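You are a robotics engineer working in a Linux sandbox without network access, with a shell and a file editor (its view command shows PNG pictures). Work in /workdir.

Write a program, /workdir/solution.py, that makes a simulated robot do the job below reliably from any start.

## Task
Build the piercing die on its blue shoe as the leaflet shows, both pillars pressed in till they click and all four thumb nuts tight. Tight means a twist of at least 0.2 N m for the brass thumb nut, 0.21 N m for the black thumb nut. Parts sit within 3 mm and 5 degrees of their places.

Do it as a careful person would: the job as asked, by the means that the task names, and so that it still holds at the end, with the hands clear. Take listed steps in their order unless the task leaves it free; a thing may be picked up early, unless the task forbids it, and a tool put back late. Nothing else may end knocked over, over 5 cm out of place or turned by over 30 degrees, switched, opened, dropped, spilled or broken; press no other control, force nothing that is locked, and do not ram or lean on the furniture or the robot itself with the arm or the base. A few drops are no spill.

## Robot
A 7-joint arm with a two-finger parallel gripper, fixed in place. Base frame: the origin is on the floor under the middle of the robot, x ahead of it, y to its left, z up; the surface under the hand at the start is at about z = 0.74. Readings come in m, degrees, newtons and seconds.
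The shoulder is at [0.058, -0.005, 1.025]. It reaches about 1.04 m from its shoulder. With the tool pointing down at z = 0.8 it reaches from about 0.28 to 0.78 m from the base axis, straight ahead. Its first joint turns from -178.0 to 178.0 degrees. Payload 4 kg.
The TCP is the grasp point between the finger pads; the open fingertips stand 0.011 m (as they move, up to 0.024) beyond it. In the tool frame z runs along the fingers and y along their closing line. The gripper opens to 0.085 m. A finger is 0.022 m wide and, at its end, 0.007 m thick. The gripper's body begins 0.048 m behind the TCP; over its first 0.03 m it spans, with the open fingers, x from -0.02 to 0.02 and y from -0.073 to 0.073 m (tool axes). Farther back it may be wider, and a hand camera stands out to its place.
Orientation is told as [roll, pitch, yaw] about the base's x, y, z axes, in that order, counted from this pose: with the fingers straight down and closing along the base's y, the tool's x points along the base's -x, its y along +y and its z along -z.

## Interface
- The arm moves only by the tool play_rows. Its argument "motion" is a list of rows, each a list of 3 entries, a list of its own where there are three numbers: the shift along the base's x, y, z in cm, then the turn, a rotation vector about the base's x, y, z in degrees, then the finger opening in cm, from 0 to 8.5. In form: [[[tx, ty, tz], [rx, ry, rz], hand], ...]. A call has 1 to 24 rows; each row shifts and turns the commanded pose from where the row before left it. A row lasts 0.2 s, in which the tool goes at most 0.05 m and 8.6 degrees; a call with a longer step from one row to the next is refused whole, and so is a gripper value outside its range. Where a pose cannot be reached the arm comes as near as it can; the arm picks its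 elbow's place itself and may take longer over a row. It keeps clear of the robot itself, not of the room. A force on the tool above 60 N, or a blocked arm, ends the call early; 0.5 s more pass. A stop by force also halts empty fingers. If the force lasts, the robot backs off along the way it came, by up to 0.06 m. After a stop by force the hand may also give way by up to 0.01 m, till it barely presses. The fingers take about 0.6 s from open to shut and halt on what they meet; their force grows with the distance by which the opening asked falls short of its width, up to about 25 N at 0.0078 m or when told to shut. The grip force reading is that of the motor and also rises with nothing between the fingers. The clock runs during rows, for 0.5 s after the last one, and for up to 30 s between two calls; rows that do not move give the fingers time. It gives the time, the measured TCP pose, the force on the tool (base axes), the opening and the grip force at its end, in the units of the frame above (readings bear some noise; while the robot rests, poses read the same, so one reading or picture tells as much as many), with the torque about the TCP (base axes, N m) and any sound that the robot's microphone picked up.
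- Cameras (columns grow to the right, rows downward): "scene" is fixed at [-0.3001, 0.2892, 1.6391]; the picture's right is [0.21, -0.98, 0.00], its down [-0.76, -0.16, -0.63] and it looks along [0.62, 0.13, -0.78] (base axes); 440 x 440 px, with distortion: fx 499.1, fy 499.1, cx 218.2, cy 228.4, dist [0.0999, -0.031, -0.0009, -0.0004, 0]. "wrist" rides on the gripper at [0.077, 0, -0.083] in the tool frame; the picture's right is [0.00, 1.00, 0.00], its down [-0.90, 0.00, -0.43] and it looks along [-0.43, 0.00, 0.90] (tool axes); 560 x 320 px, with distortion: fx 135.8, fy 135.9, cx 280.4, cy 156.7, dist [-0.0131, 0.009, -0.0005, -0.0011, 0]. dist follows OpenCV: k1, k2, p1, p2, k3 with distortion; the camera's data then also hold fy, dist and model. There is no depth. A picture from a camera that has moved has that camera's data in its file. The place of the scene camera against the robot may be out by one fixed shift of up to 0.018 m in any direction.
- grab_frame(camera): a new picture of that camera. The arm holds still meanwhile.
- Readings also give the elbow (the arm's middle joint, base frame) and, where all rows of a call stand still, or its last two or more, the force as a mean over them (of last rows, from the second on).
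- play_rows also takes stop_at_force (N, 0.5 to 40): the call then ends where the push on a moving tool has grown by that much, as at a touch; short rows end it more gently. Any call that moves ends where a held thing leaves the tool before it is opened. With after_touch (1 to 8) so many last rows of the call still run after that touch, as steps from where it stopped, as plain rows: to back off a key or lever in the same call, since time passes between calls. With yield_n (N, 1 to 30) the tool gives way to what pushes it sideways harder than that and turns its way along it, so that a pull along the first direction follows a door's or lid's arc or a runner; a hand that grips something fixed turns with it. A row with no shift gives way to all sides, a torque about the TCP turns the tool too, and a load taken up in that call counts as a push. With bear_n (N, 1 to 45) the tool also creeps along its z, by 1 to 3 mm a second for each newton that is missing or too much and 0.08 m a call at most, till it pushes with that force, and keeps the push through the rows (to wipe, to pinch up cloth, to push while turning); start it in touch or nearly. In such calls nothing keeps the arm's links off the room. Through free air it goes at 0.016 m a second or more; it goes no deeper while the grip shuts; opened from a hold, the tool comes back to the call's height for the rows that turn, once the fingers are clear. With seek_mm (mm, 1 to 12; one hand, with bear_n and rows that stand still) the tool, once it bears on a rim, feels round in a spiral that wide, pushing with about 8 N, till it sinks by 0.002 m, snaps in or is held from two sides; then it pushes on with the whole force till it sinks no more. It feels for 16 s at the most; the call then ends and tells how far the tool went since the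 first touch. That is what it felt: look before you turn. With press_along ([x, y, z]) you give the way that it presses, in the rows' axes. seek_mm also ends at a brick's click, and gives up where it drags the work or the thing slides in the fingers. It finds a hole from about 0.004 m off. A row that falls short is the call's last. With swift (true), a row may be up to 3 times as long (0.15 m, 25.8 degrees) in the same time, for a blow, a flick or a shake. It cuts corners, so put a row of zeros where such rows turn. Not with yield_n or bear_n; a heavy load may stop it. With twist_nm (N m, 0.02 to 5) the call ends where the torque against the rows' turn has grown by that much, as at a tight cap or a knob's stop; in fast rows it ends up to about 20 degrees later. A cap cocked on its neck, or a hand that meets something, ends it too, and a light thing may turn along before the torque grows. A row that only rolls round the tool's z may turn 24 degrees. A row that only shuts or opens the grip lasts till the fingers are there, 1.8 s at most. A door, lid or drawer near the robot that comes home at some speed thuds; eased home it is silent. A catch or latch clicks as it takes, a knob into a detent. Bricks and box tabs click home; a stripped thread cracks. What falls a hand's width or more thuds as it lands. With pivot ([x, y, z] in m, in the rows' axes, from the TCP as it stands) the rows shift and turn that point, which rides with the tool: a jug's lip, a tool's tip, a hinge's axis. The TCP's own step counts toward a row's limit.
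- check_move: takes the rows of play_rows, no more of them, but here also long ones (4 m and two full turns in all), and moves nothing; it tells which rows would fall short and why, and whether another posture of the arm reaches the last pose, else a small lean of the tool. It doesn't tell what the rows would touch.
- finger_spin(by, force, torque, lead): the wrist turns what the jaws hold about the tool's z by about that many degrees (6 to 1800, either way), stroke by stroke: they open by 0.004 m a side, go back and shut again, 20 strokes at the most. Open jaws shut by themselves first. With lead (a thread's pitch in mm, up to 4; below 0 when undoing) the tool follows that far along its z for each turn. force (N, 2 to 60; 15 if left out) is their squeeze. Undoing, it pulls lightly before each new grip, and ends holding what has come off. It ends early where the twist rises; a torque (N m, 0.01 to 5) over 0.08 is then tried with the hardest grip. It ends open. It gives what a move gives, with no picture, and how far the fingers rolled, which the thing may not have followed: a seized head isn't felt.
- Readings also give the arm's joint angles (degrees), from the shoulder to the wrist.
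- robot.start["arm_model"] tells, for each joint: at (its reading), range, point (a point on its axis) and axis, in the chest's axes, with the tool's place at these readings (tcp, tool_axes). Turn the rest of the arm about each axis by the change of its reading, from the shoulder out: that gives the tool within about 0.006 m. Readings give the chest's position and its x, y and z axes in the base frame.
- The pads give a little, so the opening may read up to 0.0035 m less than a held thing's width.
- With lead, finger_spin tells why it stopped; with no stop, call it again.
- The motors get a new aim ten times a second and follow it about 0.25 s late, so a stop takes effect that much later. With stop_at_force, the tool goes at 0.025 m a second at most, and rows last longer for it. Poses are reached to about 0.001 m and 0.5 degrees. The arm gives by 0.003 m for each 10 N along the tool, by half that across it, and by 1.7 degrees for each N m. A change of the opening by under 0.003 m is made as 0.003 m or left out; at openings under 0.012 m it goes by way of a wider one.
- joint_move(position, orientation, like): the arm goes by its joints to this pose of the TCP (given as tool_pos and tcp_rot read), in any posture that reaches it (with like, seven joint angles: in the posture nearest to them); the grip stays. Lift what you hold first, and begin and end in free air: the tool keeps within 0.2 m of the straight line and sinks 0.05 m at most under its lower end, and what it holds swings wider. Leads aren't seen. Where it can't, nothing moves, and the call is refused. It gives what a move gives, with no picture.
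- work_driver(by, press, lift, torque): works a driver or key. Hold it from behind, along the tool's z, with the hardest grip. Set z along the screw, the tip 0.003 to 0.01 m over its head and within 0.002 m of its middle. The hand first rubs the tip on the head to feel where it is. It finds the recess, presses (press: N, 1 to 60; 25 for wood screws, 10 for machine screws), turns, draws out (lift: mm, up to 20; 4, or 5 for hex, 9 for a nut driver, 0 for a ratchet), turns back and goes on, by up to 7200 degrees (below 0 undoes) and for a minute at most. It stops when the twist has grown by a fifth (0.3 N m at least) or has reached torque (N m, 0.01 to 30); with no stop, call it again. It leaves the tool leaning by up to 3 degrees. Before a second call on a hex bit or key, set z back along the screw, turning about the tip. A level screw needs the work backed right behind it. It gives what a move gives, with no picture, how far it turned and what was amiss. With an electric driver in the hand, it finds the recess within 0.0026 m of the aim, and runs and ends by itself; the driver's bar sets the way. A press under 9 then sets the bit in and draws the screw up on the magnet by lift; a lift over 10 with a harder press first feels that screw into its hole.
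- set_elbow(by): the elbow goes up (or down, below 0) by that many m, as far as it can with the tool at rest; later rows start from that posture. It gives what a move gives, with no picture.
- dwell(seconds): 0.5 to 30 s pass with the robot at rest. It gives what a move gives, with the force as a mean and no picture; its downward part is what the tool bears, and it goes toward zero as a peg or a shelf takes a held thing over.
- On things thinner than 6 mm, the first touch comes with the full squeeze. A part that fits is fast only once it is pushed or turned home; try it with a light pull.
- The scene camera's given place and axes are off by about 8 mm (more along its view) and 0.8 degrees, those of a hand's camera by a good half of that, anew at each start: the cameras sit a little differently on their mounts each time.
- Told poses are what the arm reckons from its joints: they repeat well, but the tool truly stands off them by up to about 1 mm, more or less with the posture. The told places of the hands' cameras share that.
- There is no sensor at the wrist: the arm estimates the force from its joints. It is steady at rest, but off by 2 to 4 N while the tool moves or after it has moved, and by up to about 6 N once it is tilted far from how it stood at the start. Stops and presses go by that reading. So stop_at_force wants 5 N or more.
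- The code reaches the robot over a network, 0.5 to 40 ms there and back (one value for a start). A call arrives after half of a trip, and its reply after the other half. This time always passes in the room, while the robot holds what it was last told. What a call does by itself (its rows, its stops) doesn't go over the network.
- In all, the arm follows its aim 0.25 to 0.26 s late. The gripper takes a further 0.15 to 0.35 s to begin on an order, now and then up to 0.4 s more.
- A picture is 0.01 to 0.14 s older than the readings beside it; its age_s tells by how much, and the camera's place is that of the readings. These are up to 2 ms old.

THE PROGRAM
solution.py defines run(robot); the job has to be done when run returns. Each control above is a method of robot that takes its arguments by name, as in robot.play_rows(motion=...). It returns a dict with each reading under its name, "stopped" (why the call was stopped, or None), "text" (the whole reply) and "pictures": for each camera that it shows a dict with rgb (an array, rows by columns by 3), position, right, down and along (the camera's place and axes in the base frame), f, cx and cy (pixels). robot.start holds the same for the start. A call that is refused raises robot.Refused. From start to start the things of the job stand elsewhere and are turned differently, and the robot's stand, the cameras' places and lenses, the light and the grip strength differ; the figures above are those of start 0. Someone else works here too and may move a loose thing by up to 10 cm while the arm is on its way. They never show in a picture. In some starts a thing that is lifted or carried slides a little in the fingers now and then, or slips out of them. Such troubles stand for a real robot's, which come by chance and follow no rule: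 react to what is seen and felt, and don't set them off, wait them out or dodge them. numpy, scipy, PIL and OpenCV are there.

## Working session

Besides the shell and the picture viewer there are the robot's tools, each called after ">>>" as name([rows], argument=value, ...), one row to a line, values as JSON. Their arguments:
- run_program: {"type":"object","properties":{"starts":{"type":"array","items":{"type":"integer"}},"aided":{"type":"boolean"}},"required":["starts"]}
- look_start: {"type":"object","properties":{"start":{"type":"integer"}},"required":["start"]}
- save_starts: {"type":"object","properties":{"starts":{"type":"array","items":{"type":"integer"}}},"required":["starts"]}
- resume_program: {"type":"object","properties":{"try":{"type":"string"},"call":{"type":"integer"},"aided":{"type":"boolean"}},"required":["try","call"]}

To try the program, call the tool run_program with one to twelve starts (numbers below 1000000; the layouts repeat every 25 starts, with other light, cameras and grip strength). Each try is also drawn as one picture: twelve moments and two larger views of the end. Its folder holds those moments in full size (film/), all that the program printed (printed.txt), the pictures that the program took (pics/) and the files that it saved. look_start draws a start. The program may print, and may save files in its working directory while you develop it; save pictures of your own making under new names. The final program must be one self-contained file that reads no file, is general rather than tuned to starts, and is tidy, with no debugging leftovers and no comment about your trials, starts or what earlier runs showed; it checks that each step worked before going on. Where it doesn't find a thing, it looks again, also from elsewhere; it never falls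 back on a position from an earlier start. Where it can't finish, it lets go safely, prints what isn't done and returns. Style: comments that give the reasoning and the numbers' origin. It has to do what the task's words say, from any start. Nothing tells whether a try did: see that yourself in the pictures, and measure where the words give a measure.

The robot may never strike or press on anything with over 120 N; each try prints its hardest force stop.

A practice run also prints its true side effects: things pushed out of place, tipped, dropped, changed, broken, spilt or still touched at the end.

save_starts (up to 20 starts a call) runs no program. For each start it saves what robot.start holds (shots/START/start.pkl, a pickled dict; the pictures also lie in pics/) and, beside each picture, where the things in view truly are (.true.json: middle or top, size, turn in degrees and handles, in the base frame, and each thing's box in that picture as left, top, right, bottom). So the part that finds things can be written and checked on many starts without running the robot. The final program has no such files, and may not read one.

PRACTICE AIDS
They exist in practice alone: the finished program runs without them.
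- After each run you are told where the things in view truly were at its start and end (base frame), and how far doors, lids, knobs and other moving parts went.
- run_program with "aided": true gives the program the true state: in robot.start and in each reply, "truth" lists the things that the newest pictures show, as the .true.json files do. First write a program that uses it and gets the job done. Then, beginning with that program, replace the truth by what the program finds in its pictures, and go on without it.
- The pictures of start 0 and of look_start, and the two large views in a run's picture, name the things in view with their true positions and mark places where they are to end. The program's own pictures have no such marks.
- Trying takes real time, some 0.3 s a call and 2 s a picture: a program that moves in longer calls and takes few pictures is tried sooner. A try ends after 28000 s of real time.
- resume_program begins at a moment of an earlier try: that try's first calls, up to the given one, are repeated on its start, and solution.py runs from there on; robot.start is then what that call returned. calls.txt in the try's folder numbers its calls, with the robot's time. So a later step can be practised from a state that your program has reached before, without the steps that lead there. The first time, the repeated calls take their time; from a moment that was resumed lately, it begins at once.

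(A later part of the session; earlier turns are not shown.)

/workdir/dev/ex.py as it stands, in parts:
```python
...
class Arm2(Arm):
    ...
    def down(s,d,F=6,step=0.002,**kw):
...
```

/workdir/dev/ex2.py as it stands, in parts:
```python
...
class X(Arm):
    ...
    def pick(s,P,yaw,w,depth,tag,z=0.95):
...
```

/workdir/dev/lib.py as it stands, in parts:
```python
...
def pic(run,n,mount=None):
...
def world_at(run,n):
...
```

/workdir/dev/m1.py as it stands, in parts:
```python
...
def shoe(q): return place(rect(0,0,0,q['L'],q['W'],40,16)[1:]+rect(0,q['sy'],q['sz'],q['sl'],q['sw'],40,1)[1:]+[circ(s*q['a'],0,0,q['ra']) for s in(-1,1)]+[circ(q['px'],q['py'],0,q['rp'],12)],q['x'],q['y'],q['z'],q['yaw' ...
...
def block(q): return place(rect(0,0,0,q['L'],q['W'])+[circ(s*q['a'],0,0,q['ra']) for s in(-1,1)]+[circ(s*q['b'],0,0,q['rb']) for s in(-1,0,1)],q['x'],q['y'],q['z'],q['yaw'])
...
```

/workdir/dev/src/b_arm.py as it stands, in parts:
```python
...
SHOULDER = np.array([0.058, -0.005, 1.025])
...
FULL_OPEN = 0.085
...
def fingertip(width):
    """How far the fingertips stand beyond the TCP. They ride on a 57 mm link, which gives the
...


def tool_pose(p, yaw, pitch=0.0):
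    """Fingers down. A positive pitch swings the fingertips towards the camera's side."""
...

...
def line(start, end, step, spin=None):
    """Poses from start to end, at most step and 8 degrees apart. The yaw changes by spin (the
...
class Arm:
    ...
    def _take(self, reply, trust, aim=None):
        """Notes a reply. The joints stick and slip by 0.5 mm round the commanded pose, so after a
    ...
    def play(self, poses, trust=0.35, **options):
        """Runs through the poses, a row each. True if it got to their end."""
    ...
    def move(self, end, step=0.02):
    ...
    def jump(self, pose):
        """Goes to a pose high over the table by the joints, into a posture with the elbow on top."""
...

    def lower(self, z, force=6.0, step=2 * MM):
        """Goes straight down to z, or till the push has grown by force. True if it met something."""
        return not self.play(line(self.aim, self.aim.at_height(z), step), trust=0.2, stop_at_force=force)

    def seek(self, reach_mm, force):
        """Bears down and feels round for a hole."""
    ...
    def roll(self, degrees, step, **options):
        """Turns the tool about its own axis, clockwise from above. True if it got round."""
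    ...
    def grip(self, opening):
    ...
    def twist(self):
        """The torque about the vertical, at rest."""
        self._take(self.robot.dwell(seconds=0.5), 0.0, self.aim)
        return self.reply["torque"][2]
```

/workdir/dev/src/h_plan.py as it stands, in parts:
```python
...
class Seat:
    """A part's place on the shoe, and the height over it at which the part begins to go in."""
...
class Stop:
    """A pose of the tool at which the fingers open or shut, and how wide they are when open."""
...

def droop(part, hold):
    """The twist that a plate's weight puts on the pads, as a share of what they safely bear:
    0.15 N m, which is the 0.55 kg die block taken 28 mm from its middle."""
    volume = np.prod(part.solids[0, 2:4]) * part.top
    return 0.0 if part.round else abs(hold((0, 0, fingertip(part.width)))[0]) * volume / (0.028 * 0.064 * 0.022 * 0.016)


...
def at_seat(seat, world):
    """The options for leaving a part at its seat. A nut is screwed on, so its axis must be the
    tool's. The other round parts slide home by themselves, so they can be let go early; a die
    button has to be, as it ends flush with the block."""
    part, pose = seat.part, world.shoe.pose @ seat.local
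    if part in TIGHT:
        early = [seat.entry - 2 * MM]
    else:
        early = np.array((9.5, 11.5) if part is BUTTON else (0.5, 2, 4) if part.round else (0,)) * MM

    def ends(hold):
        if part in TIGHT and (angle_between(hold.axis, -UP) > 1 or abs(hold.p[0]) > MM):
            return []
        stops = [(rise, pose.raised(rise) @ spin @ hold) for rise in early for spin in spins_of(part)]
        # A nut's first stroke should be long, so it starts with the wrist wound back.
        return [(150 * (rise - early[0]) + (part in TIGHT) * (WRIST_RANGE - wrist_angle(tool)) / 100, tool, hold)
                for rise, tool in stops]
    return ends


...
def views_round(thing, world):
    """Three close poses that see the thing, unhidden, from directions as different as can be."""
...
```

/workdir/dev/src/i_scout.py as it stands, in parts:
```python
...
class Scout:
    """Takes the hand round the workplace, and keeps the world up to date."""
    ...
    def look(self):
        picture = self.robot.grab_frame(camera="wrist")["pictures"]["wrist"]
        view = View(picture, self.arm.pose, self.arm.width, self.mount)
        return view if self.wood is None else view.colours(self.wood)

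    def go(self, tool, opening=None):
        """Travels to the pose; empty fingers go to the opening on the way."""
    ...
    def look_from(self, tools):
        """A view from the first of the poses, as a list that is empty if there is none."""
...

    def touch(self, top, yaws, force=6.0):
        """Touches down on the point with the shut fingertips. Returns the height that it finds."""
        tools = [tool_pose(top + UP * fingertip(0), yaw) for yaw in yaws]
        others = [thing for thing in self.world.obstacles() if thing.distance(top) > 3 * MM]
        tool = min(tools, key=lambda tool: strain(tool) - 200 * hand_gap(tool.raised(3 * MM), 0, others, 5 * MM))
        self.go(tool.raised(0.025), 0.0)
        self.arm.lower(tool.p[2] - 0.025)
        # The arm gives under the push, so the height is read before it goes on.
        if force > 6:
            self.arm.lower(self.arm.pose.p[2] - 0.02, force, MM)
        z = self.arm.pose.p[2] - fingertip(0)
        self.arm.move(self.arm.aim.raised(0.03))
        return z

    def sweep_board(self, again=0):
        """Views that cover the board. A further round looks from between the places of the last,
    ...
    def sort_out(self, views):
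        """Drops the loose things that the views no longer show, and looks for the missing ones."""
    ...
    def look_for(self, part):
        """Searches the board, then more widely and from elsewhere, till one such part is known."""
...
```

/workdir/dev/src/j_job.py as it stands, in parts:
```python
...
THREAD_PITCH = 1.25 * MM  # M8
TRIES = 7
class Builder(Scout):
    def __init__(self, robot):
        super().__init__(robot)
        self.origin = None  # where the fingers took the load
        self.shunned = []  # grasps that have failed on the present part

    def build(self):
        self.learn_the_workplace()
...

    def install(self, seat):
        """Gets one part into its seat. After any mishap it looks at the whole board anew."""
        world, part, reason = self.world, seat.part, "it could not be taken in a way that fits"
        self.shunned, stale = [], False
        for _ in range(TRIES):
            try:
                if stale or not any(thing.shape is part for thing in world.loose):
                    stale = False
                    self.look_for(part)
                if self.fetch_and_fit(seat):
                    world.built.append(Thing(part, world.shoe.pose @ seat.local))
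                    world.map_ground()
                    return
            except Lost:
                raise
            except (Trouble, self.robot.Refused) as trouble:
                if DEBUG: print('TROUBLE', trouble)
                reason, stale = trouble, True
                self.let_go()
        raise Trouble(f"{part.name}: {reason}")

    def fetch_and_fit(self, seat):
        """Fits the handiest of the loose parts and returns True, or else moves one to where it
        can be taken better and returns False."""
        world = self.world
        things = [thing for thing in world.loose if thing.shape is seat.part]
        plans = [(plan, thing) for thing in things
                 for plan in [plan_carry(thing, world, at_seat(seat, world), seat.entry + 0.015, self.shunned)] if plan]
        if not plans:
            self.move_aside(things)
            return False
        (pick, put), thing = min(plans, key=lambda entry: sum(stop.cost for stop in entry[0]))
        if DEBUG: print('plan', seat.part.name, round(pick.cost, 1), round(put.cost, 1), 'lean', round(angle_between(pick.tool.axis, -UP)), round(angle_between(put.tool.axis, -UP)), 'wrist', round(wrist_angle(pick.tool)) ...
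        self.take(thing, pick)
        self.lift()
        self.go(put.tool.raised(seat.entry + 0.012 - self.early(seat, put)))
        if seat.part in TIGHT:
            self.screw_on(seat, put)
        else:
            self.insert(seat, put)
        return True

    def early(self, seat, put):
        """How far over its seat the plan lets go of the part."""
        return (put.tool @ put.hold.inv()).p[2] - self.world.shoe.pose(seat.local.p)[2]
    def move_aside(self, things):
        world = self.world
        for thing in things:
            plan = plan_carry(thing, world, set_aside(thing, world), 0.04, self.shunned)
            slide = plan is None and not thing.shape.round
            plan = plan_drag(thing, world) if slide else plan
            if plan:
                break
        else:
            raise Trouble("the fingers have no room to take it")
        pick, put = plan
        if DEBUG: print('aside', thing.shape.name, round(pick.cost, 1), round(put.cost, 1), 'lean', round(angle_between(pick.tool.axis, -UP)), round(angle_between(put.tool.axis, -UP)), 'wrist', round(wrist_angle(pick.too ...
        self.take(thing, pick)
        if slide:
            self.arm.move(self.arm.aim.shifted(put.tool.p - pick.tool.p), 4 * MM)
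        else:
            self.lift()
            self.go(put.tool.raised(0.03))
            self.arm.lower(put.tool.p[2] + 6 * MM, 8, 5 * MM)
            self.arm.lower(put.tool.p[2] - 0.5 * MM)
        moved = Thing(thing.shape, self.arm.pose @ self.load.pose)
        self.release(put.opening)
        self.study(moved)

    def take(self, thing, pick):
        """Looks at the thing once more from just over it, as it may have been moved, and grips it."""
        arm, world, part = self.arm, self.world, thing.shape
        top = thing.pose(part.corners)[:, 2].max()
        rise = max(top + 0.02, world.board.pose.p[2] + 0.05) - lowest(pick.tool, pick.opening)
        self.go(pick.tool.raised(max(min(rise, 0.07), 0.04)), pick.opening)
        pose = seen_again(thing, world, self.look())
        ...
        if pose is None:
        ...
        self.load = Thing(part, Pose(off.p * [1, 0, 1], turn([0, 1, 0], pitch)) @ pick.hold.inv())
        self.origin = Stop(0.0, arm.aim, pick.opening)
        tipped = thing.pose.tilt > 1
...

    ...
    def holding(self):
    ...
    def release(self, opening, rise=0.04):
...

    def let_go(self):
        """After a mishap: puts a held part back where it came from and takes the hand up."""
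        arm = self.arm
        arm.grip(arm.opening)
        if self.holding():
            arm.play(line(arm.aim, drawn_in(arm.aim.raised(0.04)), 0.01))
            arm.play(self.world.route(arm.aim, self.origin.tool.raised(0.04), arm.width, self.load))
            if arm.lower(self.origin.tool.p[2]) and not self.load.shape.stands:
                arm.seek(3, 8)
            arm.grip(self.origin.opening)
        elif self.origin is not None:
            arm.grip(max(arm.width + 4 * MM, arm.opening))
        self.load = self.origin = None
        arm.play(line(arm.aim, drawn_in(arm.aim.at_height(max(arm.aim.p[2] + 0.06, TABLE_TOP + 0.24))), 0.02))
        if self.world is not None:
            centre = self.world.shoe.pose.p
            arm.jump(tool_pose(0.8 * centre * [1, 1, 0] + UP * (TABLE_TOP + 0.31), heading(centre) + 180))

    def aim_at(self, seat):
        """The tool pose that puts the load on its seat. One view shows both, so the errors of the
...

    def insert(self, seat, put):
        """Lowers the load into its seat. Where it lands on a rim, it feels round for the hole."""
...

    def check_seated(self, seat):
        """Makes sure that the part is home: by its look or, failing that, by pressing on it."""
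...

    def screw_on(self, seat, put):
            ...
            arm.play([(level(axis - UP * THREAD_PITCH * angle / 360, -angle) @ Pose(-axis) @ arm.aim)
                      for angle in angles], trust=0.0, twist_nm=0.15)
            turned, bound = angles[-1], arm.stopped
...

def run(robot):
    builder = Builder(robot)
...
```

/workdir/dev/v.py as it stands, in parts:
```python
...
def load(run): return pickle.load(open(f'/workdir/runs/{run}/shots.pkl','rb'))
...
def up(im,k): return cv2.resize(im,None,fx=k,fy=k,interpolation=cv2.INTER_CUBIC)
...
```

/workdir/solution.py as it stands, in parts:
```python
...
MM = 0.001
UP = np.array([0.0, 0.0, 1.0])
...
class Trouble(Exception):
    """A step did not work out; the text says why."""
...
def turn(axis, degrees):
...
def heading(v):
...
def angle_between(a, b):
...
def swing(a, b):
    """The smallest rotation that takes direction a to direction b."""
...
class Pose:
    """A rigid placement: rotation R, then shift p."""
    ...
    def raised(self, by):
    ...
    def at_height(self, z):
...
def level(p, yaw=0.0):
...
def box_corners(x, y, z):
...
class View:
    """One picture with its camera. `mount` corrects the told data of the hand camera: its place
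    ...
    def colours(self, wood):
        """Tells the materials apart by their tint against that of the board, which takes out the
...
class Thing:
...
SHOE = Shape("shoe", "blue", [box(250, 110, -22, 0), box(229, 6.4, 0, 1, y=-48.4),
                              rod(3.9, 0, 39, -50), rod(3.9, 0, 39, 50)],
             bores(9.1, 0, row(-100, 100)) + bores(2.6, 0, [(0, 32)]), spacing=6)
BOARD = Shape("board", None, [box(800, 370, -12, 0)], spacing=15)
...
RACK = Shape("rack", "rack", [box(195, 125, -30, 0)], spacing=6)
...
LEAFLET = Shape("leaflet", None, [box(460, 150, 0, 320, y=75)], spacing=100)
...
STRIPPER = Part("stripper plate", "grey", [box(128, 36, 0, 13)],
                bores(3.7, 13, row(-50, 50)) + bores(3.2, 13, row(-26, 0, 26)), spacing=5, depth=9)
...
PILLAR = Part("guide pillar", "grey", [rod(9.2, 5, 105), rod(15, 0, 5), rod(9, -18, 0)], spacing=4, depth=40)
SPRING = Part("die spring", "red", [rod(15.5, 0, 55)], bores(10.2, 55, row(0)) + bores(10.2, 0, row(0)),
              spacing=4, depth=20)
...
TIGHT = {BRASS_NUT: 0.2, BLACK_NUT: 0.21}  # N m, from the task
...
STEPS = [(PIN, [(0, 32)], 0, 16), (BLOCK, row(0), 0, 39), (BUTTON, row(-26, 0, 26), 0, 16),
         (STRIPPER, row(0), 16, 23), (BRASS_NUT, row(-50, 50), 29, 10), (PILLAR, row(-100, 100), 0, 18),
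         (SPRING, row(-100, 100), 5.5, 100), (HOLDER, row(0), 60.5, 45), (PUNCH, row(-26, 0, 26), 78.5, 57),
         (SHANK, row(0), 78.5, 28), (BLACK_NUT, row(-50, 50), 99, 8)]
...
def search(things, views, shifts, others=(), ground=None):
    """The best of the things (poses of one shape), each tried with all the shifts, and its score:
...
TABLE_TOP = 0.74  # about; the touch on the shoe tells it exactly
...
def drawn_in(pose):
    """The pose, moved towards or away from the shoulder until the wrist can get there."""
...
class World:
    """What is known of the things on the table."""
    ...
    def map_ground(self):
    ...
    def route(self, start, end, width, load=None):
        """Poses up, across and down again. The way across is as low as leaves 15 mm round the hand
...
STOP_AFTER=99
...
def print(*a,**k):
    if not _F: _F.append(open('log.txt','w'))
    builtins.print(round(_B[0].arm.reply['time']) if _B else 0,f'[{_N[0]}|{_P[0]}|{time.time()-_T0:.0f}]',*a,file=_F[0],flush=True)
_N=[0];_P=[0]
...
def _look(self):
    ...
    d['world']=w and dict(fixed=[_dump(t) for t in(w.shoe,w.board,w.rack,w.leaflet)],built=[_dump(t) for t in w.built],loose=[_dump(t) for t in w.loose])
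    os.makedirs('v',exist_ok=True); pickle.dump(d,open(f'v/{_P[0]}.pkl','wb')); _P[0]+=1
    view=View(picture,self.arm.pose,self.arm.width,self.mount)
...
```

View /workdir/tmp/m.png

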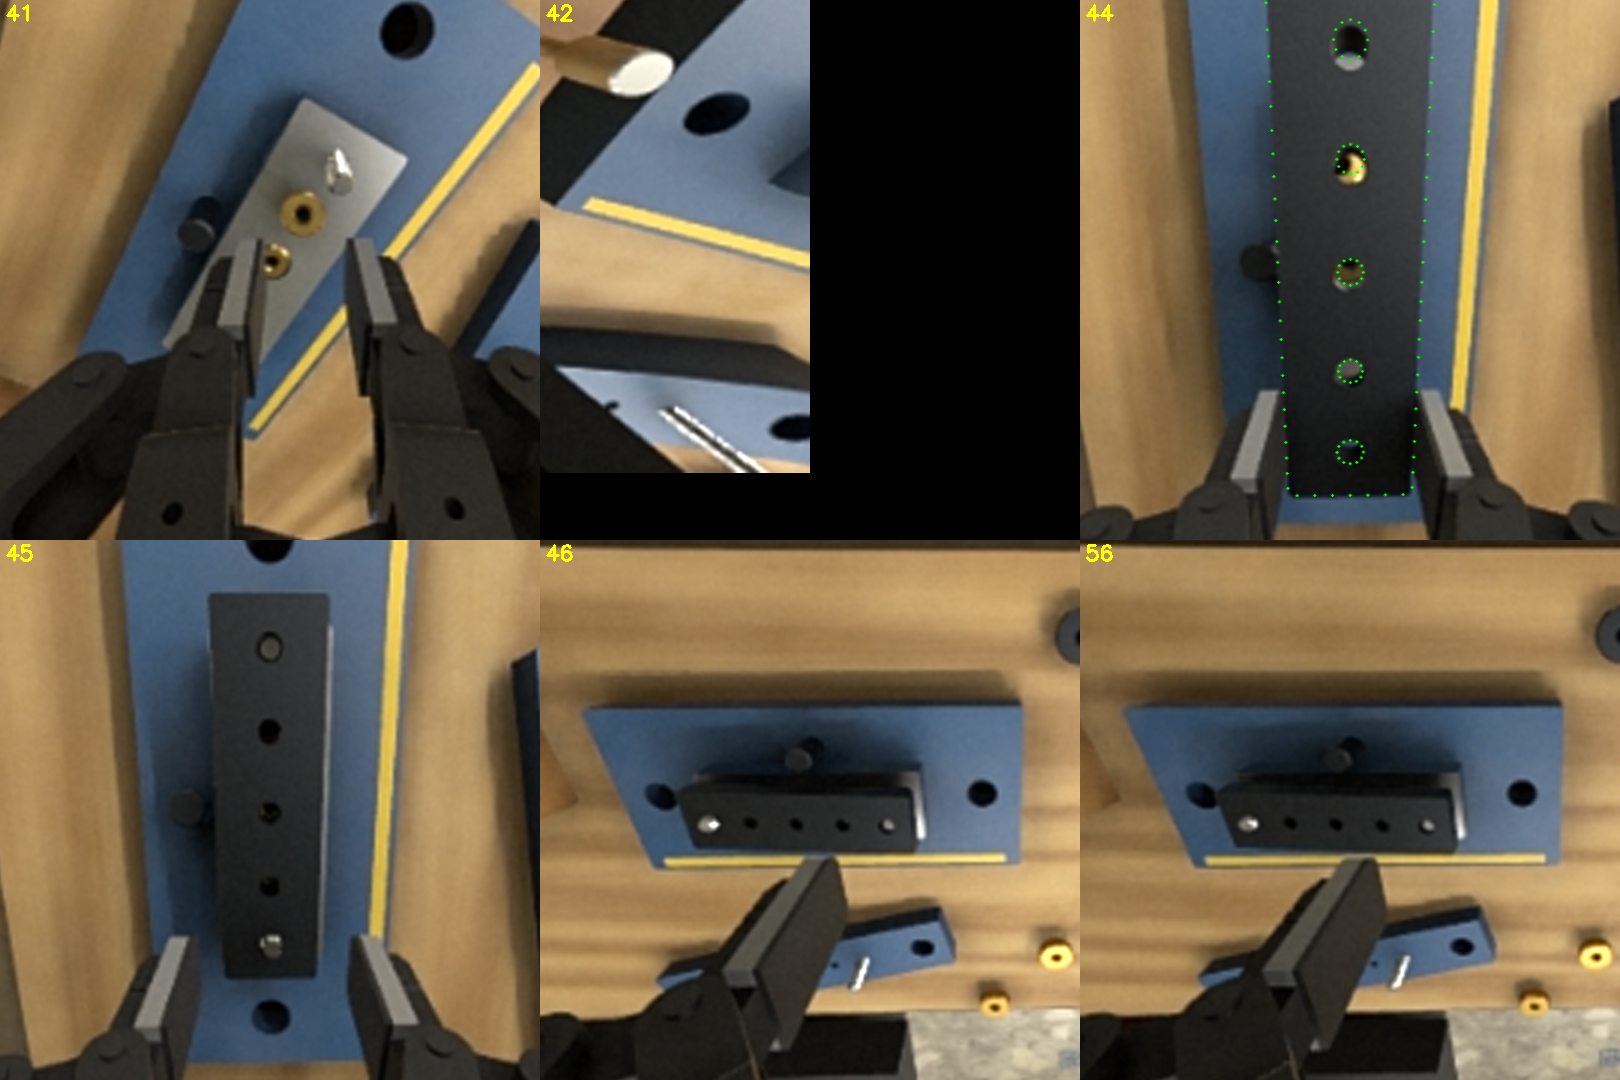

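```bash
cd /workdir/dev; python3 - <<'E'
import re
def sub(path, old, new, count=1):
    s=open(path).read(); assert s.count(old)>=1, (path, old); open(path,'w').write(s.replace(old,new) if count==0 else s.replace(old,new,count))
sub('src/b_arm.py','''    def lower(self, z, force=6.0, step=2 * MM):
        """Goes straight down to z, or till the push has grown by force. True if it met something."""''','''    def feel(self, z, force=6.0, step=2 * MM):
        """Goes straight up or down to z, or till the force has changed by that much. True if it was stopped."""''')
for f in ('src/i_scout.py','src/j_job.py'): sub(f,'arm.lower(','arm.feel(',0)
sub('src/i_scout.py','''        # The arm gives under the push, so the height is read before it goes on.
        if force > 6:
            self.arm.feel(self.arm.pose.p[2] - 0.02, force, MM)
''','''        if force:
            self.arm.feel(self.arm.pose.p[2] - 0.025, force, MM)
''')
sub('src/i_scout.py','''    def touch(self, top, yaws, force=6.0):
        """Touches down on the point with the shut fingertips. Returns the height that it finds."""''','''    def touch(self, top, yaws, force=0.0):
        """Touches down on the point with the shut fingertips, and presses on by force. Returns the
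        height that it finds."""''')
s=open('src/j_job.py').read()
a=s.index('    def install(self, seat):'); b=s.index('    def fetch_and_fit')
s=s[:a]+'''    def install(self, seat):
        """Gets one part into its seat. After any mishap it looks at the seat and the board anew."""
        world, part, reason = self.world, seat.part, "it could not be taken in a way that fits"
        self.shunned, self.at_seat, self.done, stale = [], False, False, False
        for _ in range(TRIES):
            try:
                if not (self.at_seat and self.recover_at(seat)):
                    if stale or not any(thing.shape is part for thing in world.loose):
                        stale = False
                        self.look_for(part)
                    if not self.fetch_and_fit(seat):
                        continue
                world.built.append(Thing(part, world.shoe.pose @ seat.local))
                world.map_ground()
                if stale:
                    self.sort_out(self.sweep_board())
                return
            except Lost:
                raise
            except (Trouble, self.robot.Refused) as trouble:
                if DEBUG: print('TROUBLE', trouble)
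                reason, stale = trouble, True
                self.let_go()
        raise Trouble(f"{part.name}: {reason}")

'''+s[b:]
s=s.replace('''self.shunned, self.at_seat, self.done, stale = [], False, False, False''','''self.shunned, self.at_seat, stale = [], False, False''')
s=s.replace('''                if stale:
                    self.sort_out(self.sweep_board())
''','')
s=s.replace('''        self.shunned = []  # grasps that have failed on the present part
''','''        self.shunned = []  # grasps that have failed on the present part
        self.at_seat = False  # whether the present part may have been left at its seat
''')
s=s.replace('''        self.go(put.tool.raised(seat.entry + 0.012 - self.early(seat, put)))
        if seat.part in TIGHT:
            self.screw_on(seat, put)
        else:
            self.insert(seat, put)
        return True
''','''        self.go(put.tool.raised(seat.entry + 0.012 - self.early(seat, put)))
        self.at_seat = True
        if seat.part in TIGHT:
            self.screw_on(seat)
        else:
            self.insert(seat, put)
        self.settle(seat, self.find_at(seat, [self.look()])[0])
        return True
''')
a=s.index('    def let_go(self):'); b=s.index('    def aim_at')
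s=s[:a]+'''    def let_go(self):
        """Puts a held part back where it came from, unless it is stuck, and takes the hand up."""
        arm = self.arm
        arm.grip(arm.opening)
        if self.holding() and not arm.feel(arm.aim.p[2] + 0.04, 15, 4 * MM):
            arm.play(self.world.route(arm.aim, self.origin.raised(0.04), arm.width, self.load))
            if arm.feel(self.origin.p[2]) and not self.load.shape.stands:
                arm.seek(3, 8)
            self.at_seat = False
        arm.grip(max(arm.width + 7 * MM, arm.opening))
        self.load = None
        arm.play(line(arm.aim, drawn_in(arm.aim.at_height(max(arm.aim.p[2] + 0.06, TABLE_TOP + 0.24))), 0.02))
        if self.world is not None:
            centre = self.world.shoe.pose.p
            arm.jump(tool_pose(0.8 * centre * [1, 1, 0] + UP * (TABLE_TOP + 0.31), heading(centre) + 180))

'''+s[b:]
s=s.replace("self.origin = Stop(0.0, arm.aim, pick.opening)","self.origin = arm.aim")
s=s.replace('''        self.release(put.opening)
        self.check_seated(seat)
''','''        self.release(put.opening)
''')
a=s.index('    def check_seated'); b=s.index('def run(robot)')
s=s[:a]+'''    def find_at(self, seat, views):
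        """The part as it is at its seat, where it may stand high or, if a plate, cocked on its
        studs, and the score."""
        world, part = self.world, seat.part
        home, around = world.shoe.pose @ seat.local, world.built + [world.shoe]
        # Each step of the pitch moves a plate's ends by 2 mm.
        pitches = [0] if part.round else np.arange(-4, 5) * np.degrees(2 * MM / part.high[0])
        # The search starts 1 mm up, so that the block does not hide a flush button's rim.
        tries = [Thing(part, home @ Pose(UP * MM, turn([0, 1, 0], pitch))) for pitch in pitches]
        shifts = box_corners(*[np.arange(-1, 2) * 0.7 * MM] * 2, np.arange(-2, seat.entry / MM + 2) * MM)
        found, score = search(tries, views, shifts, around)
        if DEBUG: print('seated', round(score, 2), ((found.pose.p - home.p) * 1000).round(1), round(found.pose.tilt, 1))
        return found, score

    def recover_at(self, seat):
        """After a mishap at the seat: if the part is there, gets it home and returns True."""
        world, part = self.world, seat.part
        tools = views_round(Thing(part, world.shoe.pose @ seat.local.raised(4 * MM)), world)
        found, score = self.find_at(seat, [view for tool in tools for view in self.look_from([tool])])
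        self.at_seat = score > 0.42
        if self.at_seat and part in TIGHT:
            home = world.shoe.pose @ seat.local
            tool = tool_pose(home.p + UP * (part.foot + fingertip(part.width)), heading(home.p - SHOULDER) + 180)
            self.go(tool.raised(0.05), part.width + 0.012)
            self.arm.feel(tool.p[2] + max(found.pose.p[2] - home.p[2], 0))
            self.run_down(part, home.p, found.pose.p[2] - home.p[2])
            found = self.find_at(seat, [self.look()])[0]
        if self.at_seat:
            self.settle(seat, found)
        return self.at_seat

    def settle(self, seat, found):
        """Makes sure that the part, as found, is home. If it seems not to be, the fingertips press
        on it and feel its height; a cocked plate comes free when its high end is pressed."""
        part, home = seat.part, self.world.shoe.pose @ seat.local
        # A plate's face is bare between the studs and the holes next to them.
        spots = np.array([[x * part.high[0], 0, part.top] for x in ([0] if part.round else [-0.57, 0.57])])
        highs = (found.pose(spots) - home(spots))[:, 2]
        if highs.max() < 1.5 * MM and (part is not PILLAR or self.arm.clicked):
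            return
        if part is SPRING:
            # The pillar is in the way of the fingertips; a spring that is this low is on its collar.
            if highs.max() < 4 * MM:
                return
        else:
            for force in (20, 35) if part is not PILLAR else (35, 45):
                for i in np.argsort(-highs):
                    top = home(spots[i])
                    highs[i] = self.touch(top + UP * max(highs[i], 0), range(0, 360, 15), force) - top[2]
                if DEBUG: print('touched', (highs * 1000).round(1), self.arm.clicked)
                if np.abs(highs).max() < 2 * MM and (part is not PILLAR or self.arm.clicked):
                    return
        if highs.min() > -2 * MM and part not in TIGHT:
            self.at_seat = False
            self.world.loose.append(found)
        raise Trouble("it is not home")

    def screw_on(self, seat):
        """Starts the nut on its stud, and runs it down."""
        arm = self.arm
        for _ in range(3):
            tool = self.aim_at(seat)
            axis = tool(self.load.pose.p)
            arm.move(tool.raised(seat.entry + 5 * MM), 0.01)
            arm.feel(tool.p[2] + 2 * MM, 5, MM)
            if DEBUG: print('nut down', round((arm.pose.p[2] - tool.p[2]) * 1000, 1), ((arm.pose.p - tool.p) * 1000).round(1)[:2], np.round(arm.reply['wrist_force']), self.load.pose.p.round(4))
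            # The first stroke goes slowly, about the nut's own axis, and follows the thread.
            arm.play([(level(axis - UP * THREAD_PITCH * angle / 360, -angle) @ Pose(-axis) @ arm.aim)
                      for angle in np.arange(8, arm.joints[6] + 155, 8)], trust=0.0, twist_nm=0.35)
            if DEBUG: print('first stroke', round((arm.pose.p[2] - tool.p[2]) * 1000, 1), arm.stopped, np.round(arm.reply['wrist_force']), arm.joints[6])
            # A light pull tells whether the thread has caught.
            z = arm.pose.p[2]
            caught = arm.feel(z + 8 * MM, 8, MM)
            if DEBUG: print('pull', round((arm.pose.p[2] - tool.p[2]) * 1000, 1), caught, np.round(arm.reply['wrist_force']))
            if not self.holding():
                raise Trouble("it slipped out of the fingers")
            if caught:
                arm.move(arm.aim.at_height(z))
                self.load = None
                return self.run_down(seat.part, axis, z - tool.p[2])
            arm.move(arm.aim.at_height(tool.p[2] + seat.entry + 0.012), 0.01)
            arm.roll(arm.joints[6] - 130, 8)
        raise Trouble("its thread does not catch")

    def run_down(self, part, axis, left):
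        """Turns the nut, which has about `left` to go, down its stud in strokes till it is tight."""
        arm, opening = self.arm, part.width + 6 * MM
        for _ in range(20):
            if arm.opening == 0:
                arm.grip(opening)
            if arm.joints[6] < 0:
                arm.roll(arm.joints[6] - 155, 23.5)
            # The tool is on the stud's axis, with the fingertips at the foot of the nut's rim.
            centre = axis + UP * (part.foot + fingertip(part.width) + max(left, 0))
            arm.play([Pose(centre, swing(arm.aim.axis, -UP) @ arm.aim.R)] * 2)
            arm.grip(0.0)
            # In fast rows the stop comes up to 20 degrees late, so the last turns go slower. The
            # stop takes the twist off, so a last few degrees put it on again to be measured.
            before = arm.joints[6]
            if not arm.roll(before + 150, 23.5 if left > 2 * MM else 12, twist_nm=TIGHT[part] + 0.08):
                arm.roll(12, 4)
            left -= THREAD_PITCH * (before - arm.joints[6]) / 360
            if DEBUG: print('stroke', round(left * 1000, 1), before, arm.joints[6], arm.reply['torque'][2])
            if left < 2 * MM or arm.joints[6] > -130:
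                # The reading has an offset, so the twist is what it drops by as the fingers open.
                held = arm.twist()
                arm.grip(opening)
                twist = held - arm.twist()
                if DEBUG: print('twist', held, round(twist, 3))
                if twist > TIGHT[part] + 0.06:
                    return self.release(opening)
        raise Trouble("it does not get tight")


'''+s[b:]
open('src/j_job.py','w').write(s)
sub('src/b_arm.py','''        self._take(self.robot.dwell(seconds=0.5), 0.0, self.aim)
        return self.reply["torque"][2]''','''        readings = []
        for _ in range(4):
            self._take(self.robot.dwell(seconds=0.5), 0.0, self.aim)
            readings.append(self.reply["torque"][2])
        if DEBUG: print('   tw', readings)
        return np.mean(readings)''')
sub('src/h_plan.py','''        if part in TIGHT and (angle_between(hold.axis, -UP) > 1 or abs(hold.p[0]) > MM):
            return []
''','''        if part in TIGHT and (angle_between(hold.axis, -UP) > 1 or abs(hold.p[0]) > MM):
            return []
        if not part.round and abs(pinch(part, hold)) > 0.025:
            return []
''')
sub('src/h_plan.py','''def droop(part, hold):''','''def pinch(part, hold):
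    """How far from its middle a plate is held."""
    return hold((0, 0, fingertip(part.width)))[0]


def droop(part, hold):''')
sub('src/h_plan.py','abs(hold((0, 0, fingertip(part.width)))[0]) * volume','abs(pinch(part, hold)) * volume')
sub('src/h_plan.py','''tool's. The other round parts slide home by themselves, so they can be let go early; a die
    button has to be, as it ends flush with the block."""''','''tool's. The other round parts slide home by themselves, so they can be let go early; a die
    button has to be, as it ends flush with the block. A plate that is held near an end cocks."""''')
E
cat > epilogue.py <<'E'
import builtins,pickle,time,traceback,os
DEBUG=True
_T0=time.time(); _B=[]; _F=[]
def print(*a,**k):
    if not _F: _F.append(open('log.txt','w'))
    builtins.print(round(_B[0].arm.reply['time']) if _B else 0,f'[{_N[0]}|{_P[0]}|{time.time()-_T0:.0f}]',*a,file=_F[0],flush=True)
_N=[0];_P=[0]
class Counting:
    def __init__(s,r): s.r=r; s.start=r.start; s.Refused=r.Refused
    def __getattr__(s,k):
        f=getattr(s.r,k)
        def g(**kw):
            _N[0]+=1; out=f(**kw)
            if 'seek_mm' in kw: print('   seek:',out['text'].replace('\n',' | ')[:260])
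            if out.get('heard') or (out.get('stopped') and ('left the tool' in out['stopped'] or not any(x in kw for x in('stop_at_force','twist_nm','seek_mm')))): print('   <',k,out.get('heard'),out.get('stopped'))
            return out
        return g
def _dump(t): return t and (t.shape.name,t.pose.p,t.pose.R)
def _wd(w): return w and dict(fixed=[_dump(t) for t in(w.shoe,w.board,w.rack,w.leaflet)],built=[_dump(t) for t in w.built],loose=[_dump(t) for t in w.loose])
def _look(self):
    picture=self.robot.grab_frame(camera='wrist')['pictures']['wrist']
    d=dict(picture); d['read']={k:v for k,v in self.arm.reply.items() if k not in('pictures','truth')}; d['mount']=self.mount; d['wood']=self.wood; d['load']=_dump(self.load)
    d['world']=_wd(self.world)
    os.makedirs('v',exist_ok=True); pickle.dump(d,open(f'v/{_P[0]}.pkl','wb')); _P[0]+=1
    view=View(picture,self.arm.pose,self.arm.width,self.mount)
    return view if self.wood is None else view.colours(self.wood)
Scout.look=_look
class _Done(Exception): pass
_install=Builder.install
_K=[0]
def _inst(self,seat):
    _K[0]+=1
    if _K[0]<=len(self.world.built): return
    if len(self.world.built)>=STOP_AFTER: raise _Done
    os.makedirs('w',exist_ok=True); pickle.dump(dict(world=_wd(self.world),mount=self.mount,wood=self.wood,call=_N[0]),open(f'w/{len(self.world.built)}.pkl','wb'))
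    print('==',len(self.world.built),seat.part.name,(seat.local.p*1000).round()[0]); _install(self,seat)
Builder.install=_inst
_init=Builder.__init__
def _i(self,robot): _init(self,robot); _B.append(self)
Builder.__init__=_i
if RESUME:
    def _learn(self):
        d=pickle.load(open(RESUME,'rb')); W=d['world']; _N[0]=d.get('call',0)
        SH={s.name:s for s in [SHOE,BOARD,RACK,LEAFLET]+[x[0] for x in STEPS]}
        th=lambda d: Thing(SH[d[0]],Pose(d[1],d[2]))
        f=[th(x) for x in W['fixed']]; w=self.world=World(f[0]); w.board,w.rack,w.leaflet=f[1:]
        w.built=[th(x) for x in W['built']]; w.loose=[th(x) for x in W['loose']]; w.map_ground()
        self.mount,self.wood=d['mount'],d['wood']; self.arm.opening=min(self.arm.width,FULL_OPEN)
    Builder.learn_the_workplace=_learn
_run=run
def run(robot):
    try: _run(Counting(robot))
    except _Done: print('stop')
    except Exception: print(traceback.format_exc()); builtins.print(traceback.format_exc()[-600:])
    print('END'); builtins.print(len(_B[0].world.built) if _B[0].world else None,'built')
E
cat > build.py <<'E'
"""python3 build.py [dev [N [RUN K]]] : writes /workdir/solution.py; dev keeps the DEBUG lines and logs; N = stop after N parts; RUN K = for resume_program at the start of part K of RUN"""
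import glob,sys,re,pickle
src='\n\n'.join(open(f).read().rstrip('\n')+'\n' for f in sorted(glob.glob('/workdir/dev/src/[a-r]_*.py')))
if len(sys.argv)>1:
    res=f'/workdir/runs/{sys.argv[3]}/w/{sys.argv[4]}.pkl' if len(sys.argv)>3 else None
    if res: print('call',pickle.load(open(res,'rb'))['call'])
    src+='\n\nSTOP_AFTER=%s\nRESUME=%r\n'%(sys.argv[2] if len(sys.argv)>2 else 99,res)+open('/workdir/dev/epilogue.py').read()
else:
    src=''.join(l for l in src.splitlines(True) if 'if DEBUG' not in l)
    assert 'DEBUG' not in src
open('/workdir/solution.py','w').write(src)
compile(src,'solution.py','exec'); print(len(src.splitlines()),'lines')
E
python3 - <<'E'
import sys; sys.path.insert(0,'/workdir/dev')
from lib import *
d=pic('017_start10',36).d; W=d['world']; w=world_at('017_start10',36)
t=w.shoe.pose@Seat(STRIPPER,(0,0),16,23).local; W['built'].append((STRIPPER.name,t.p,t.R))
os.makedirs('/workdir/runs/017_start10/w',exist_ok=True); pickle.dump(dict(world=W,mount=d['mount'],wood=d['wood'],call=150),open('/workdir/runs/017_start10/w/6.pkl','wb'))
print([x[0] for x in W['built']])
E
sed -n 145,153p ../runs/017_start10/calls.txt | cut -c1-150; python3 build.py dev 99 017_start10 6
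```

```text
['stop pin', 'die block', 'die button', 'die button', 'die button', 'stripper plate']
145 248.8 s play_rows
146 250.5 s play_rows
147 251.6 s play_rows
148 252.5 s play_rows
149 253.9 s play_rows
150 253.9 s grab_frame
151 258.8 s play_rows
152 258.8 s grab_frame
153 260.0 s play_rows
call 150
1973 lines
```

>>> resume_program(try="017_start10", call=150)

```text
start 10: the program ran to its end; ended at 1571 s after 704 calls; force stops 0; side effects: none; picture: runs/018_start10/film.png
truly, at the start (base frame, m): die spring middle [0.369, -0.242, 0.779], turned 110.0 degrees; die spring middle [0.537, -0.179, 0.779], turned 116.0 degrees; die block middle [0.423, 0.288, 0.76], turned 96.0 degrees; stripper plate middle [0.342, 0.448, 0.758], turned -7.0 degrees; punch holder middle [0.355, 0.07, 0.775], turned -90.0 degrees; shank plate middle [0.329, -0.14, 0.779], turned 85.0 degrees; stop pin middle [0.595, 0.27, 0.785], turned -90.0 degrees; die button middle [0.468, -0.105, 0.76], turned 103.0 degrees; piercing punch middle [0.525, 0.41, 0.785], turned -90.0 degrees; die button middle [0.624, 0.135, 0.76], turned 28.0 degrees; piercing punch middle [0.525, 0.35, 0.785], turned -90.0 degrees; die button middle [0.496, -0.302, 0.76], turned -45.0 degrees; piercing punch middle [0.525, 0.29, 0.785], turned -90.0 degrees; guide pillar middle [0.595, 0.405, 0.825], turned -90.0 degrees; guide pillar middle [0.595, 0.335, 0.825], turned -90.0 degrees; brass thumb nut middle [0.589, -0.104, 0.759], turned -153.0 degrees
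truly, at the end (base frame, m): die spring middle [0.369, -0.242, 0.779], turned 110.0 degrees; die spring middle [0.537, -0.179, 0.779], turned 116.0 degrees; die block middle [0.514, 0.07, 0.782], turned 90.0 degrees; stripper plate middle [0.515, 0.071, 0.796], turned 90.0 degrees; punch holder middle [0.355, 0.07, 0.775], turned -90.0 degrees; shank plate middle [0.329, -0.14, 0.779], turned 85.0 degrees; stop pin middle [0.547, 0.07, 0.777], turned -119.0 degrees; piercing punch middle [0.525, 0.41, 0.785], turned -90.0 degrees; piercing punch middle [0.525, 0.35, 0.785], turned -90.0 degrees; piercing punch middle [0.525, 0.29, 0.785], turned -90.0 degrees; guide pillar middle [0.595, 0.405, 0.825], turned -90.0 degrees; guide pillar middle [0.595, 0.335, 0.825], turned -90.0 degrees; brass thumb nut middle [0.515, 0.12, 0.81], turned 7.0 degrees; brass thumb nut middle [0.424, -0.062, 0.759], turned -37.0 degrees; black thumb nut middle [0.27, -0.14, 0.752], turned -90.0 degrees; black thumb nut middle [0.526, -0.113, 0.759], turned 127.0 degrees
6 built
```

```bash
cd /workdir/runs; ls; cut -c1-170 018_start10/log.txt | head -130
```

```text
002_start1
004_start10
005_start10
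006_start10
007_start10
008_start10
009_start10
010_start10
011_start10
012_start10
013_start10
014_start0
014_start2
014_start8
015_start1
015_start10
015_start11
015_start12
015_start13
015_start2
015_start3
015_start30
015_start4
015_start6
015_start7
015_start9
016_start13
016_start3
016_start5
016_start6
017_start1
017_start10
017_start4
017_start6
018_start10
254 [150|0|178] == 6 brass thumb nut -50.0
254 [150|0|178] plan brass thumb nut 0.0 0.4 lean 0 0 wrist -4 135
259 [152|1|185] again brass thumb nut 0.62 [1. 1. 0.]
259 [152|1|185] take [1.4 0.7 0. ] joints [-29.  49. -32.  84.  29.  56. -25.]
265 [156|1|188] grip 0.0252 [ 0.7  0.4 -0.3]
265 [157|2|189] gauge [0.6 0.2 0.1] 0.0 0.69
273 [161|3|198] slide 0.55 0.55 [-3. -0.  5.]
273 [161|3|198] gauge [ 0.2 -0.1  1.7] 0.3 0.74
273 [161|3|198] aim [ 0.2 -0.  -0.5] 0.1 0.87 held tilt 0.2
278 [163|3|204] nut down 6.0 [0.5 0.8] [ 1. -1.  2.] [0.0002 0.0001 0.0306]
285 [165|3|224] first stroke 5.7 None [ 5. -0. -2.] -111.9
287 [166|3|228] pull 5.7 True [ 5. -1. -0.]
301 [173|3|249] stroke 5.3 108.0 18.7 0.11
305 [177|3|258]    tw [0.1, 0.1, 0.1, 0.1]
311 [182|3|261]    tw [0.11, 0.11, 0.11, 0.11]
311 [182|3|261] twist 0.1 -0.01
316 [185|3|270] stroke 4.9 18.5 -114.5 0.11
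320 [189|3|280]    tw [0.11, 0.13, 0.13, 0.1]
325 [194|3|285]    tw [0.08, 0.08, 0.08, 0.08]
325 [194|3|285] twist 0.1175 0.037
334 [198|3|301] stroke 4.5 56.8 -51.6 0.09
338 [202|3|309]    tw [0.08, 0.11, 0.12, 0.12]
343 [207|3|313]    tw [0.17, 0.16, 0.16, 0.16]
343 [207|3|313] twist 0.1075 -0.055
352 [211|3|325] stroke 4.1 56.7 -51.1 0.34
356 [215|3|333]    tw [0.37, 0.36, 0.39, 0.38]
361 [220|3|336]    tw [0.16, 0.15, 0.16, 0.15]
361 [220|3|336] twist 0.375 0.22
370 [224|3|348] stroke 3.8 56.5 -51.3 0.14
374 [228|3|356]    tw [0.14, 0.15, 0.16, 0.14]
379 [233|3|360]    tw [0.14, 0.14, 0.14, 0.14]
379 [233|3|360] twist 0.14750000000000002 0.008
390 [237|3|378] stroke 3.4 56.0 -51.0 0.19
394 [241|3|389]    tw [0.19, 0.2, 0.2, 0.23]
399 [246|3|393]    tw [0.16, 0.16, 0.16, 0.16]
399 [246|3|393] twist 0.20500000000000002 0.045
409 [250|3|409] stroke 3.0 56.3 -51.1 0.16
413 [254|3|418]    tw [0.13, 0.13, 0.16, 0.15]
418 [259|3|422]    tw [0.12, 0.12, 0.12, 0.12]
418 [259|3|422] twist 0.14250000000000002 0.023
428 [263|3|434] stroke 2.6 56.6 -51.6 0.13
432 [267|3|444]    tw [0.15, 0.14, 0.15, 0.17]
437 [272|3|449]    tw [0.27, 0.27, 0.27, 0.28]
437 [272|3|449] twist 0.15250000000000002 -0.12
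445 [276|3|463] stroke 2.3 56.9 -51.3 0.19
449 [280|3|474]    tw [0.21, 0.19, 0.18, 0.18]
455 [285|3|478]    tw [0.12, 0.12, 0.12, 0.12]
455 [285|3|478] twist 0.19 0.07
464 [290|3|492] stroke 2.0 56.9 -18.6 0.67
468 [294|3|501]    tw [0.51, 0.22, 0.28, 0.46]
474 [299|3|504]    tw [0.16, 0.16, 0.15, 0.16]
474 [299|3|504] twist 0.3675 0.21
481 [304|3|511] stroke 2.0 87.1 76.4 0.46
485 [308|3|517]    tw [0.27, 0.24, 0.27, 0.23]
490 [313|3|520]    tw [0.25, 0.24, 0.24, 0.25]
490 [313|3|520] twist 0.2525 0.008
494 [317|3|526] stroke 1.9 76.2 51.4 0.54
498 [321|3|534]    tw [0.25, 0.07, 0.11, 0.25]
504 [326|3|537]    tw [0.14, 0.13, 0.14, 0.14]
504 [326|3|537] twist 0.16999999999999998 0.032
508 [330|3|544] stroke 1.8 50.6 40.0 0.46
512 [334|3|554]    tw [0.32, 0.25, 0.05, 0.13]
517 [339|3|558]    tw [0.34, 0.34, 0.34, 0.35]
517 [339|3|558] twist 0.18750000000000003 -0.155
521 [343|3|566] stroke 1.8 39.6 15.5 0.44
525 [347|3|574]    tw [0.15, 0.51, 0.19, 0.46]
530 [352|3|577]    tw [0.24, 0.25, 0.25, 0.25]
530 [352|3|577] twist 0.3275 0.08
534 [356|3|583] stroke 1.7 15.1 3.1 0.24
538 [360|3|590]    tw [-0.06, 0.27, -0.08, 0.05]
543 [365|3|593]    tw [0.34, 0.33, 0.33, 0.34]
543 [365|3|593] twist 0.045 -0.29
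547 [369|3|599] stroke 1.7 3.3 -11.6 0.57
551 [373|3|606]    tw [0.39, 0.24, 0.42, 0.15]
556 [378|3|609]    tw [0.18, 0.19, 0.18, 0.18]
556 [378|3|609] twist 0.3 0.118
564 [383|3|617] stroke 1.6 129.2 107.7 0.66
568 [387|3|625]    tw [0.39, 0.37, 0.46, 0.44]
573 [392|3|630]    tw [0.24, 0.24, 0.24, 0.24]
573 [392|3|630] twist 0.415 0.175
577 [396|3|637] stroke 1.5 107.4 93.3 0.21
581 [400|3|646]    tw [0.0, 0.06, -0.12, -0.08]
586 [405|3|649]    tw [0.12, 0.11, 0.12, 0.11]
586 [405|3|649] twist -0.035 -0.15
590 [409|3|656] stroke 1.5 93.3 76.8 0.57
594 [413|3|664]    tw [0.46, 0.31, 0.33, 0.33]
599 [418|3|667]    tw [0.25, 0.25, 0.25, 0.25]
599 [418|3|667] twist 0.35750000000000004 0.108
603 [422|3|673] stroke 1.4 76.1 64.2 0.18
607 [426|3|680]    tw [0.06, -0.06, -0.05, 0.02]
612 [431|3|683]    tw [0.05, 0.05, 0.05, 0.06]
612 [431|3|683] twist -0.007500000000000001 -0.06
612 [431|3|683] TROUBLE it does not get tight
621 [435|3|686] seated -1.0 [0. 0. 1.] 0.0
669 [457|14|721] study brass thumb nut -> ('brass thumb nut', np.float64(0.32), array([-34.2, -44.8,  15.1]), np.float64(89.1), 270)
682 [463|17|731] study brass thumb nut -> ('brass thumb nut', np.float64(0.32), array([  1.2, -44.8,  11. ]), np.float64(92.7), 90)
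682 [463|17|731] plan brass thumb nut 0.0 0.4 lean 0 0 wrist 24 135
689 [465|18|734] again brass thumb nut 0.65 [0. 0. 0.]
689 [465|18|734] take [ 0.4 -0.   0. ] joints [-22.  29. -16. 119.  14.  34.  11.]
695 [469|18|737] grip 0.026 [ 0.2  0.1 -0.7]
695 [470|19|738] gauge [0.7 0.  0.1] 0.2 0.78
702 [473|20|743] slide 0.44 0.45 [ 3.  0. -1.]
702 [473|20|743] gauge [ 0.6 -0.3  1.5] 0.8 0.75
702 [473|20|743] aim [ 0.4 -0.2 -0.4] 0.04 0.88 held tilt 0.5
705 [475|20|746] nut down 12.9 [ 0.5 -0.2] [ 2. -0.  1.] [ 0.001  -0.0003  0.03  ]
713 [477|20|759] first stroke 13.1 None [ 2. -3.  2.] -107.8
715 [478|20|761] pull 21.8 False [ 1. -2. -0.]
723 [482|21|767] slide 0.44 0.45 [-1.  0.  1.]
723 [482|21|768] gauge [ 0.2 -0.3 -0.5] 0.5 0.56
723 [482|21|768] aim [ 0.3 -0.6  0.4] 0.13 0.91 held tilt 1.5
726 [484|21|771] nut down 12.6 [ 0.  -0.2] [ 0. -2.  1.] [ 0.0012 -0.0006  0.0295]
733 [486|21|782] first stroke 12.6 None [ 2. -1.  1.] -108.8
736 [487|21|783] pull 21.0 False [ 0. -1. -1.]
744 [491|22|789] slide 0.45 0.45 [-3.  0.  4.]
744 [491|22|789] gauge [ 0.1  0.1 -0.2] 0.3 0.64
744 [491|22|789] aim [ 0.3 -0.4  0.3] 0.13 0.9 held tilt 1.8
747 [493|22|792] nut down 13.0 [-0.1  0.2] [ 1. -1.  2.] [ 0.0013 -0.0004  0.0294]
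754 [495|22|803] first stroke 13.1 None [-1. -0.  0.] -107.2
756 [496|22|805] pull 22.2 False [-1. -2. -2.]
764 [499|22|810] TROUBLE its thread does not catch
833 [528|33|858] study black thumb nut -> ('black thumb nut', np.float64(0.47), array([ 210.7, -243.4,  -21.6]), np.float64(49.2), -88)
845 [534|36|868] study brass thumb nut -> ('brass thumb nut', np.float64(0.35), array([-19.7, -52.9,  12.8]), np.float64(89.0), 90)
845 [534|36|868] plan brass thumb nut 0.0 0.4 lean 0 0 wrist -36 135
854 [537|37|873] again brass thumb nut 0.55 [ 2. -1.  0.]
854 [537|37|873] take [ 1.7 -0.4  0. ] joints [-15.  28.  -7. 119.   6.  33. -41.]
860 [541|37|876] grip 0.0252 [ 0.2  0.6 -0.2]
860 [542|38|877] gauge [0.9 0.3 0. ] 0.2 0.67
869 [546|39|886] slide 0.43 0.43 [ 3.  0. -2.]
869 [546|39|886] gauge [ 0.2 -0.4  1.1] 0.4 0.77
869 [546|39|886] aim [ 0.3 -0.3 -0.4] 0.04 0.87 held tilt 0.5
```

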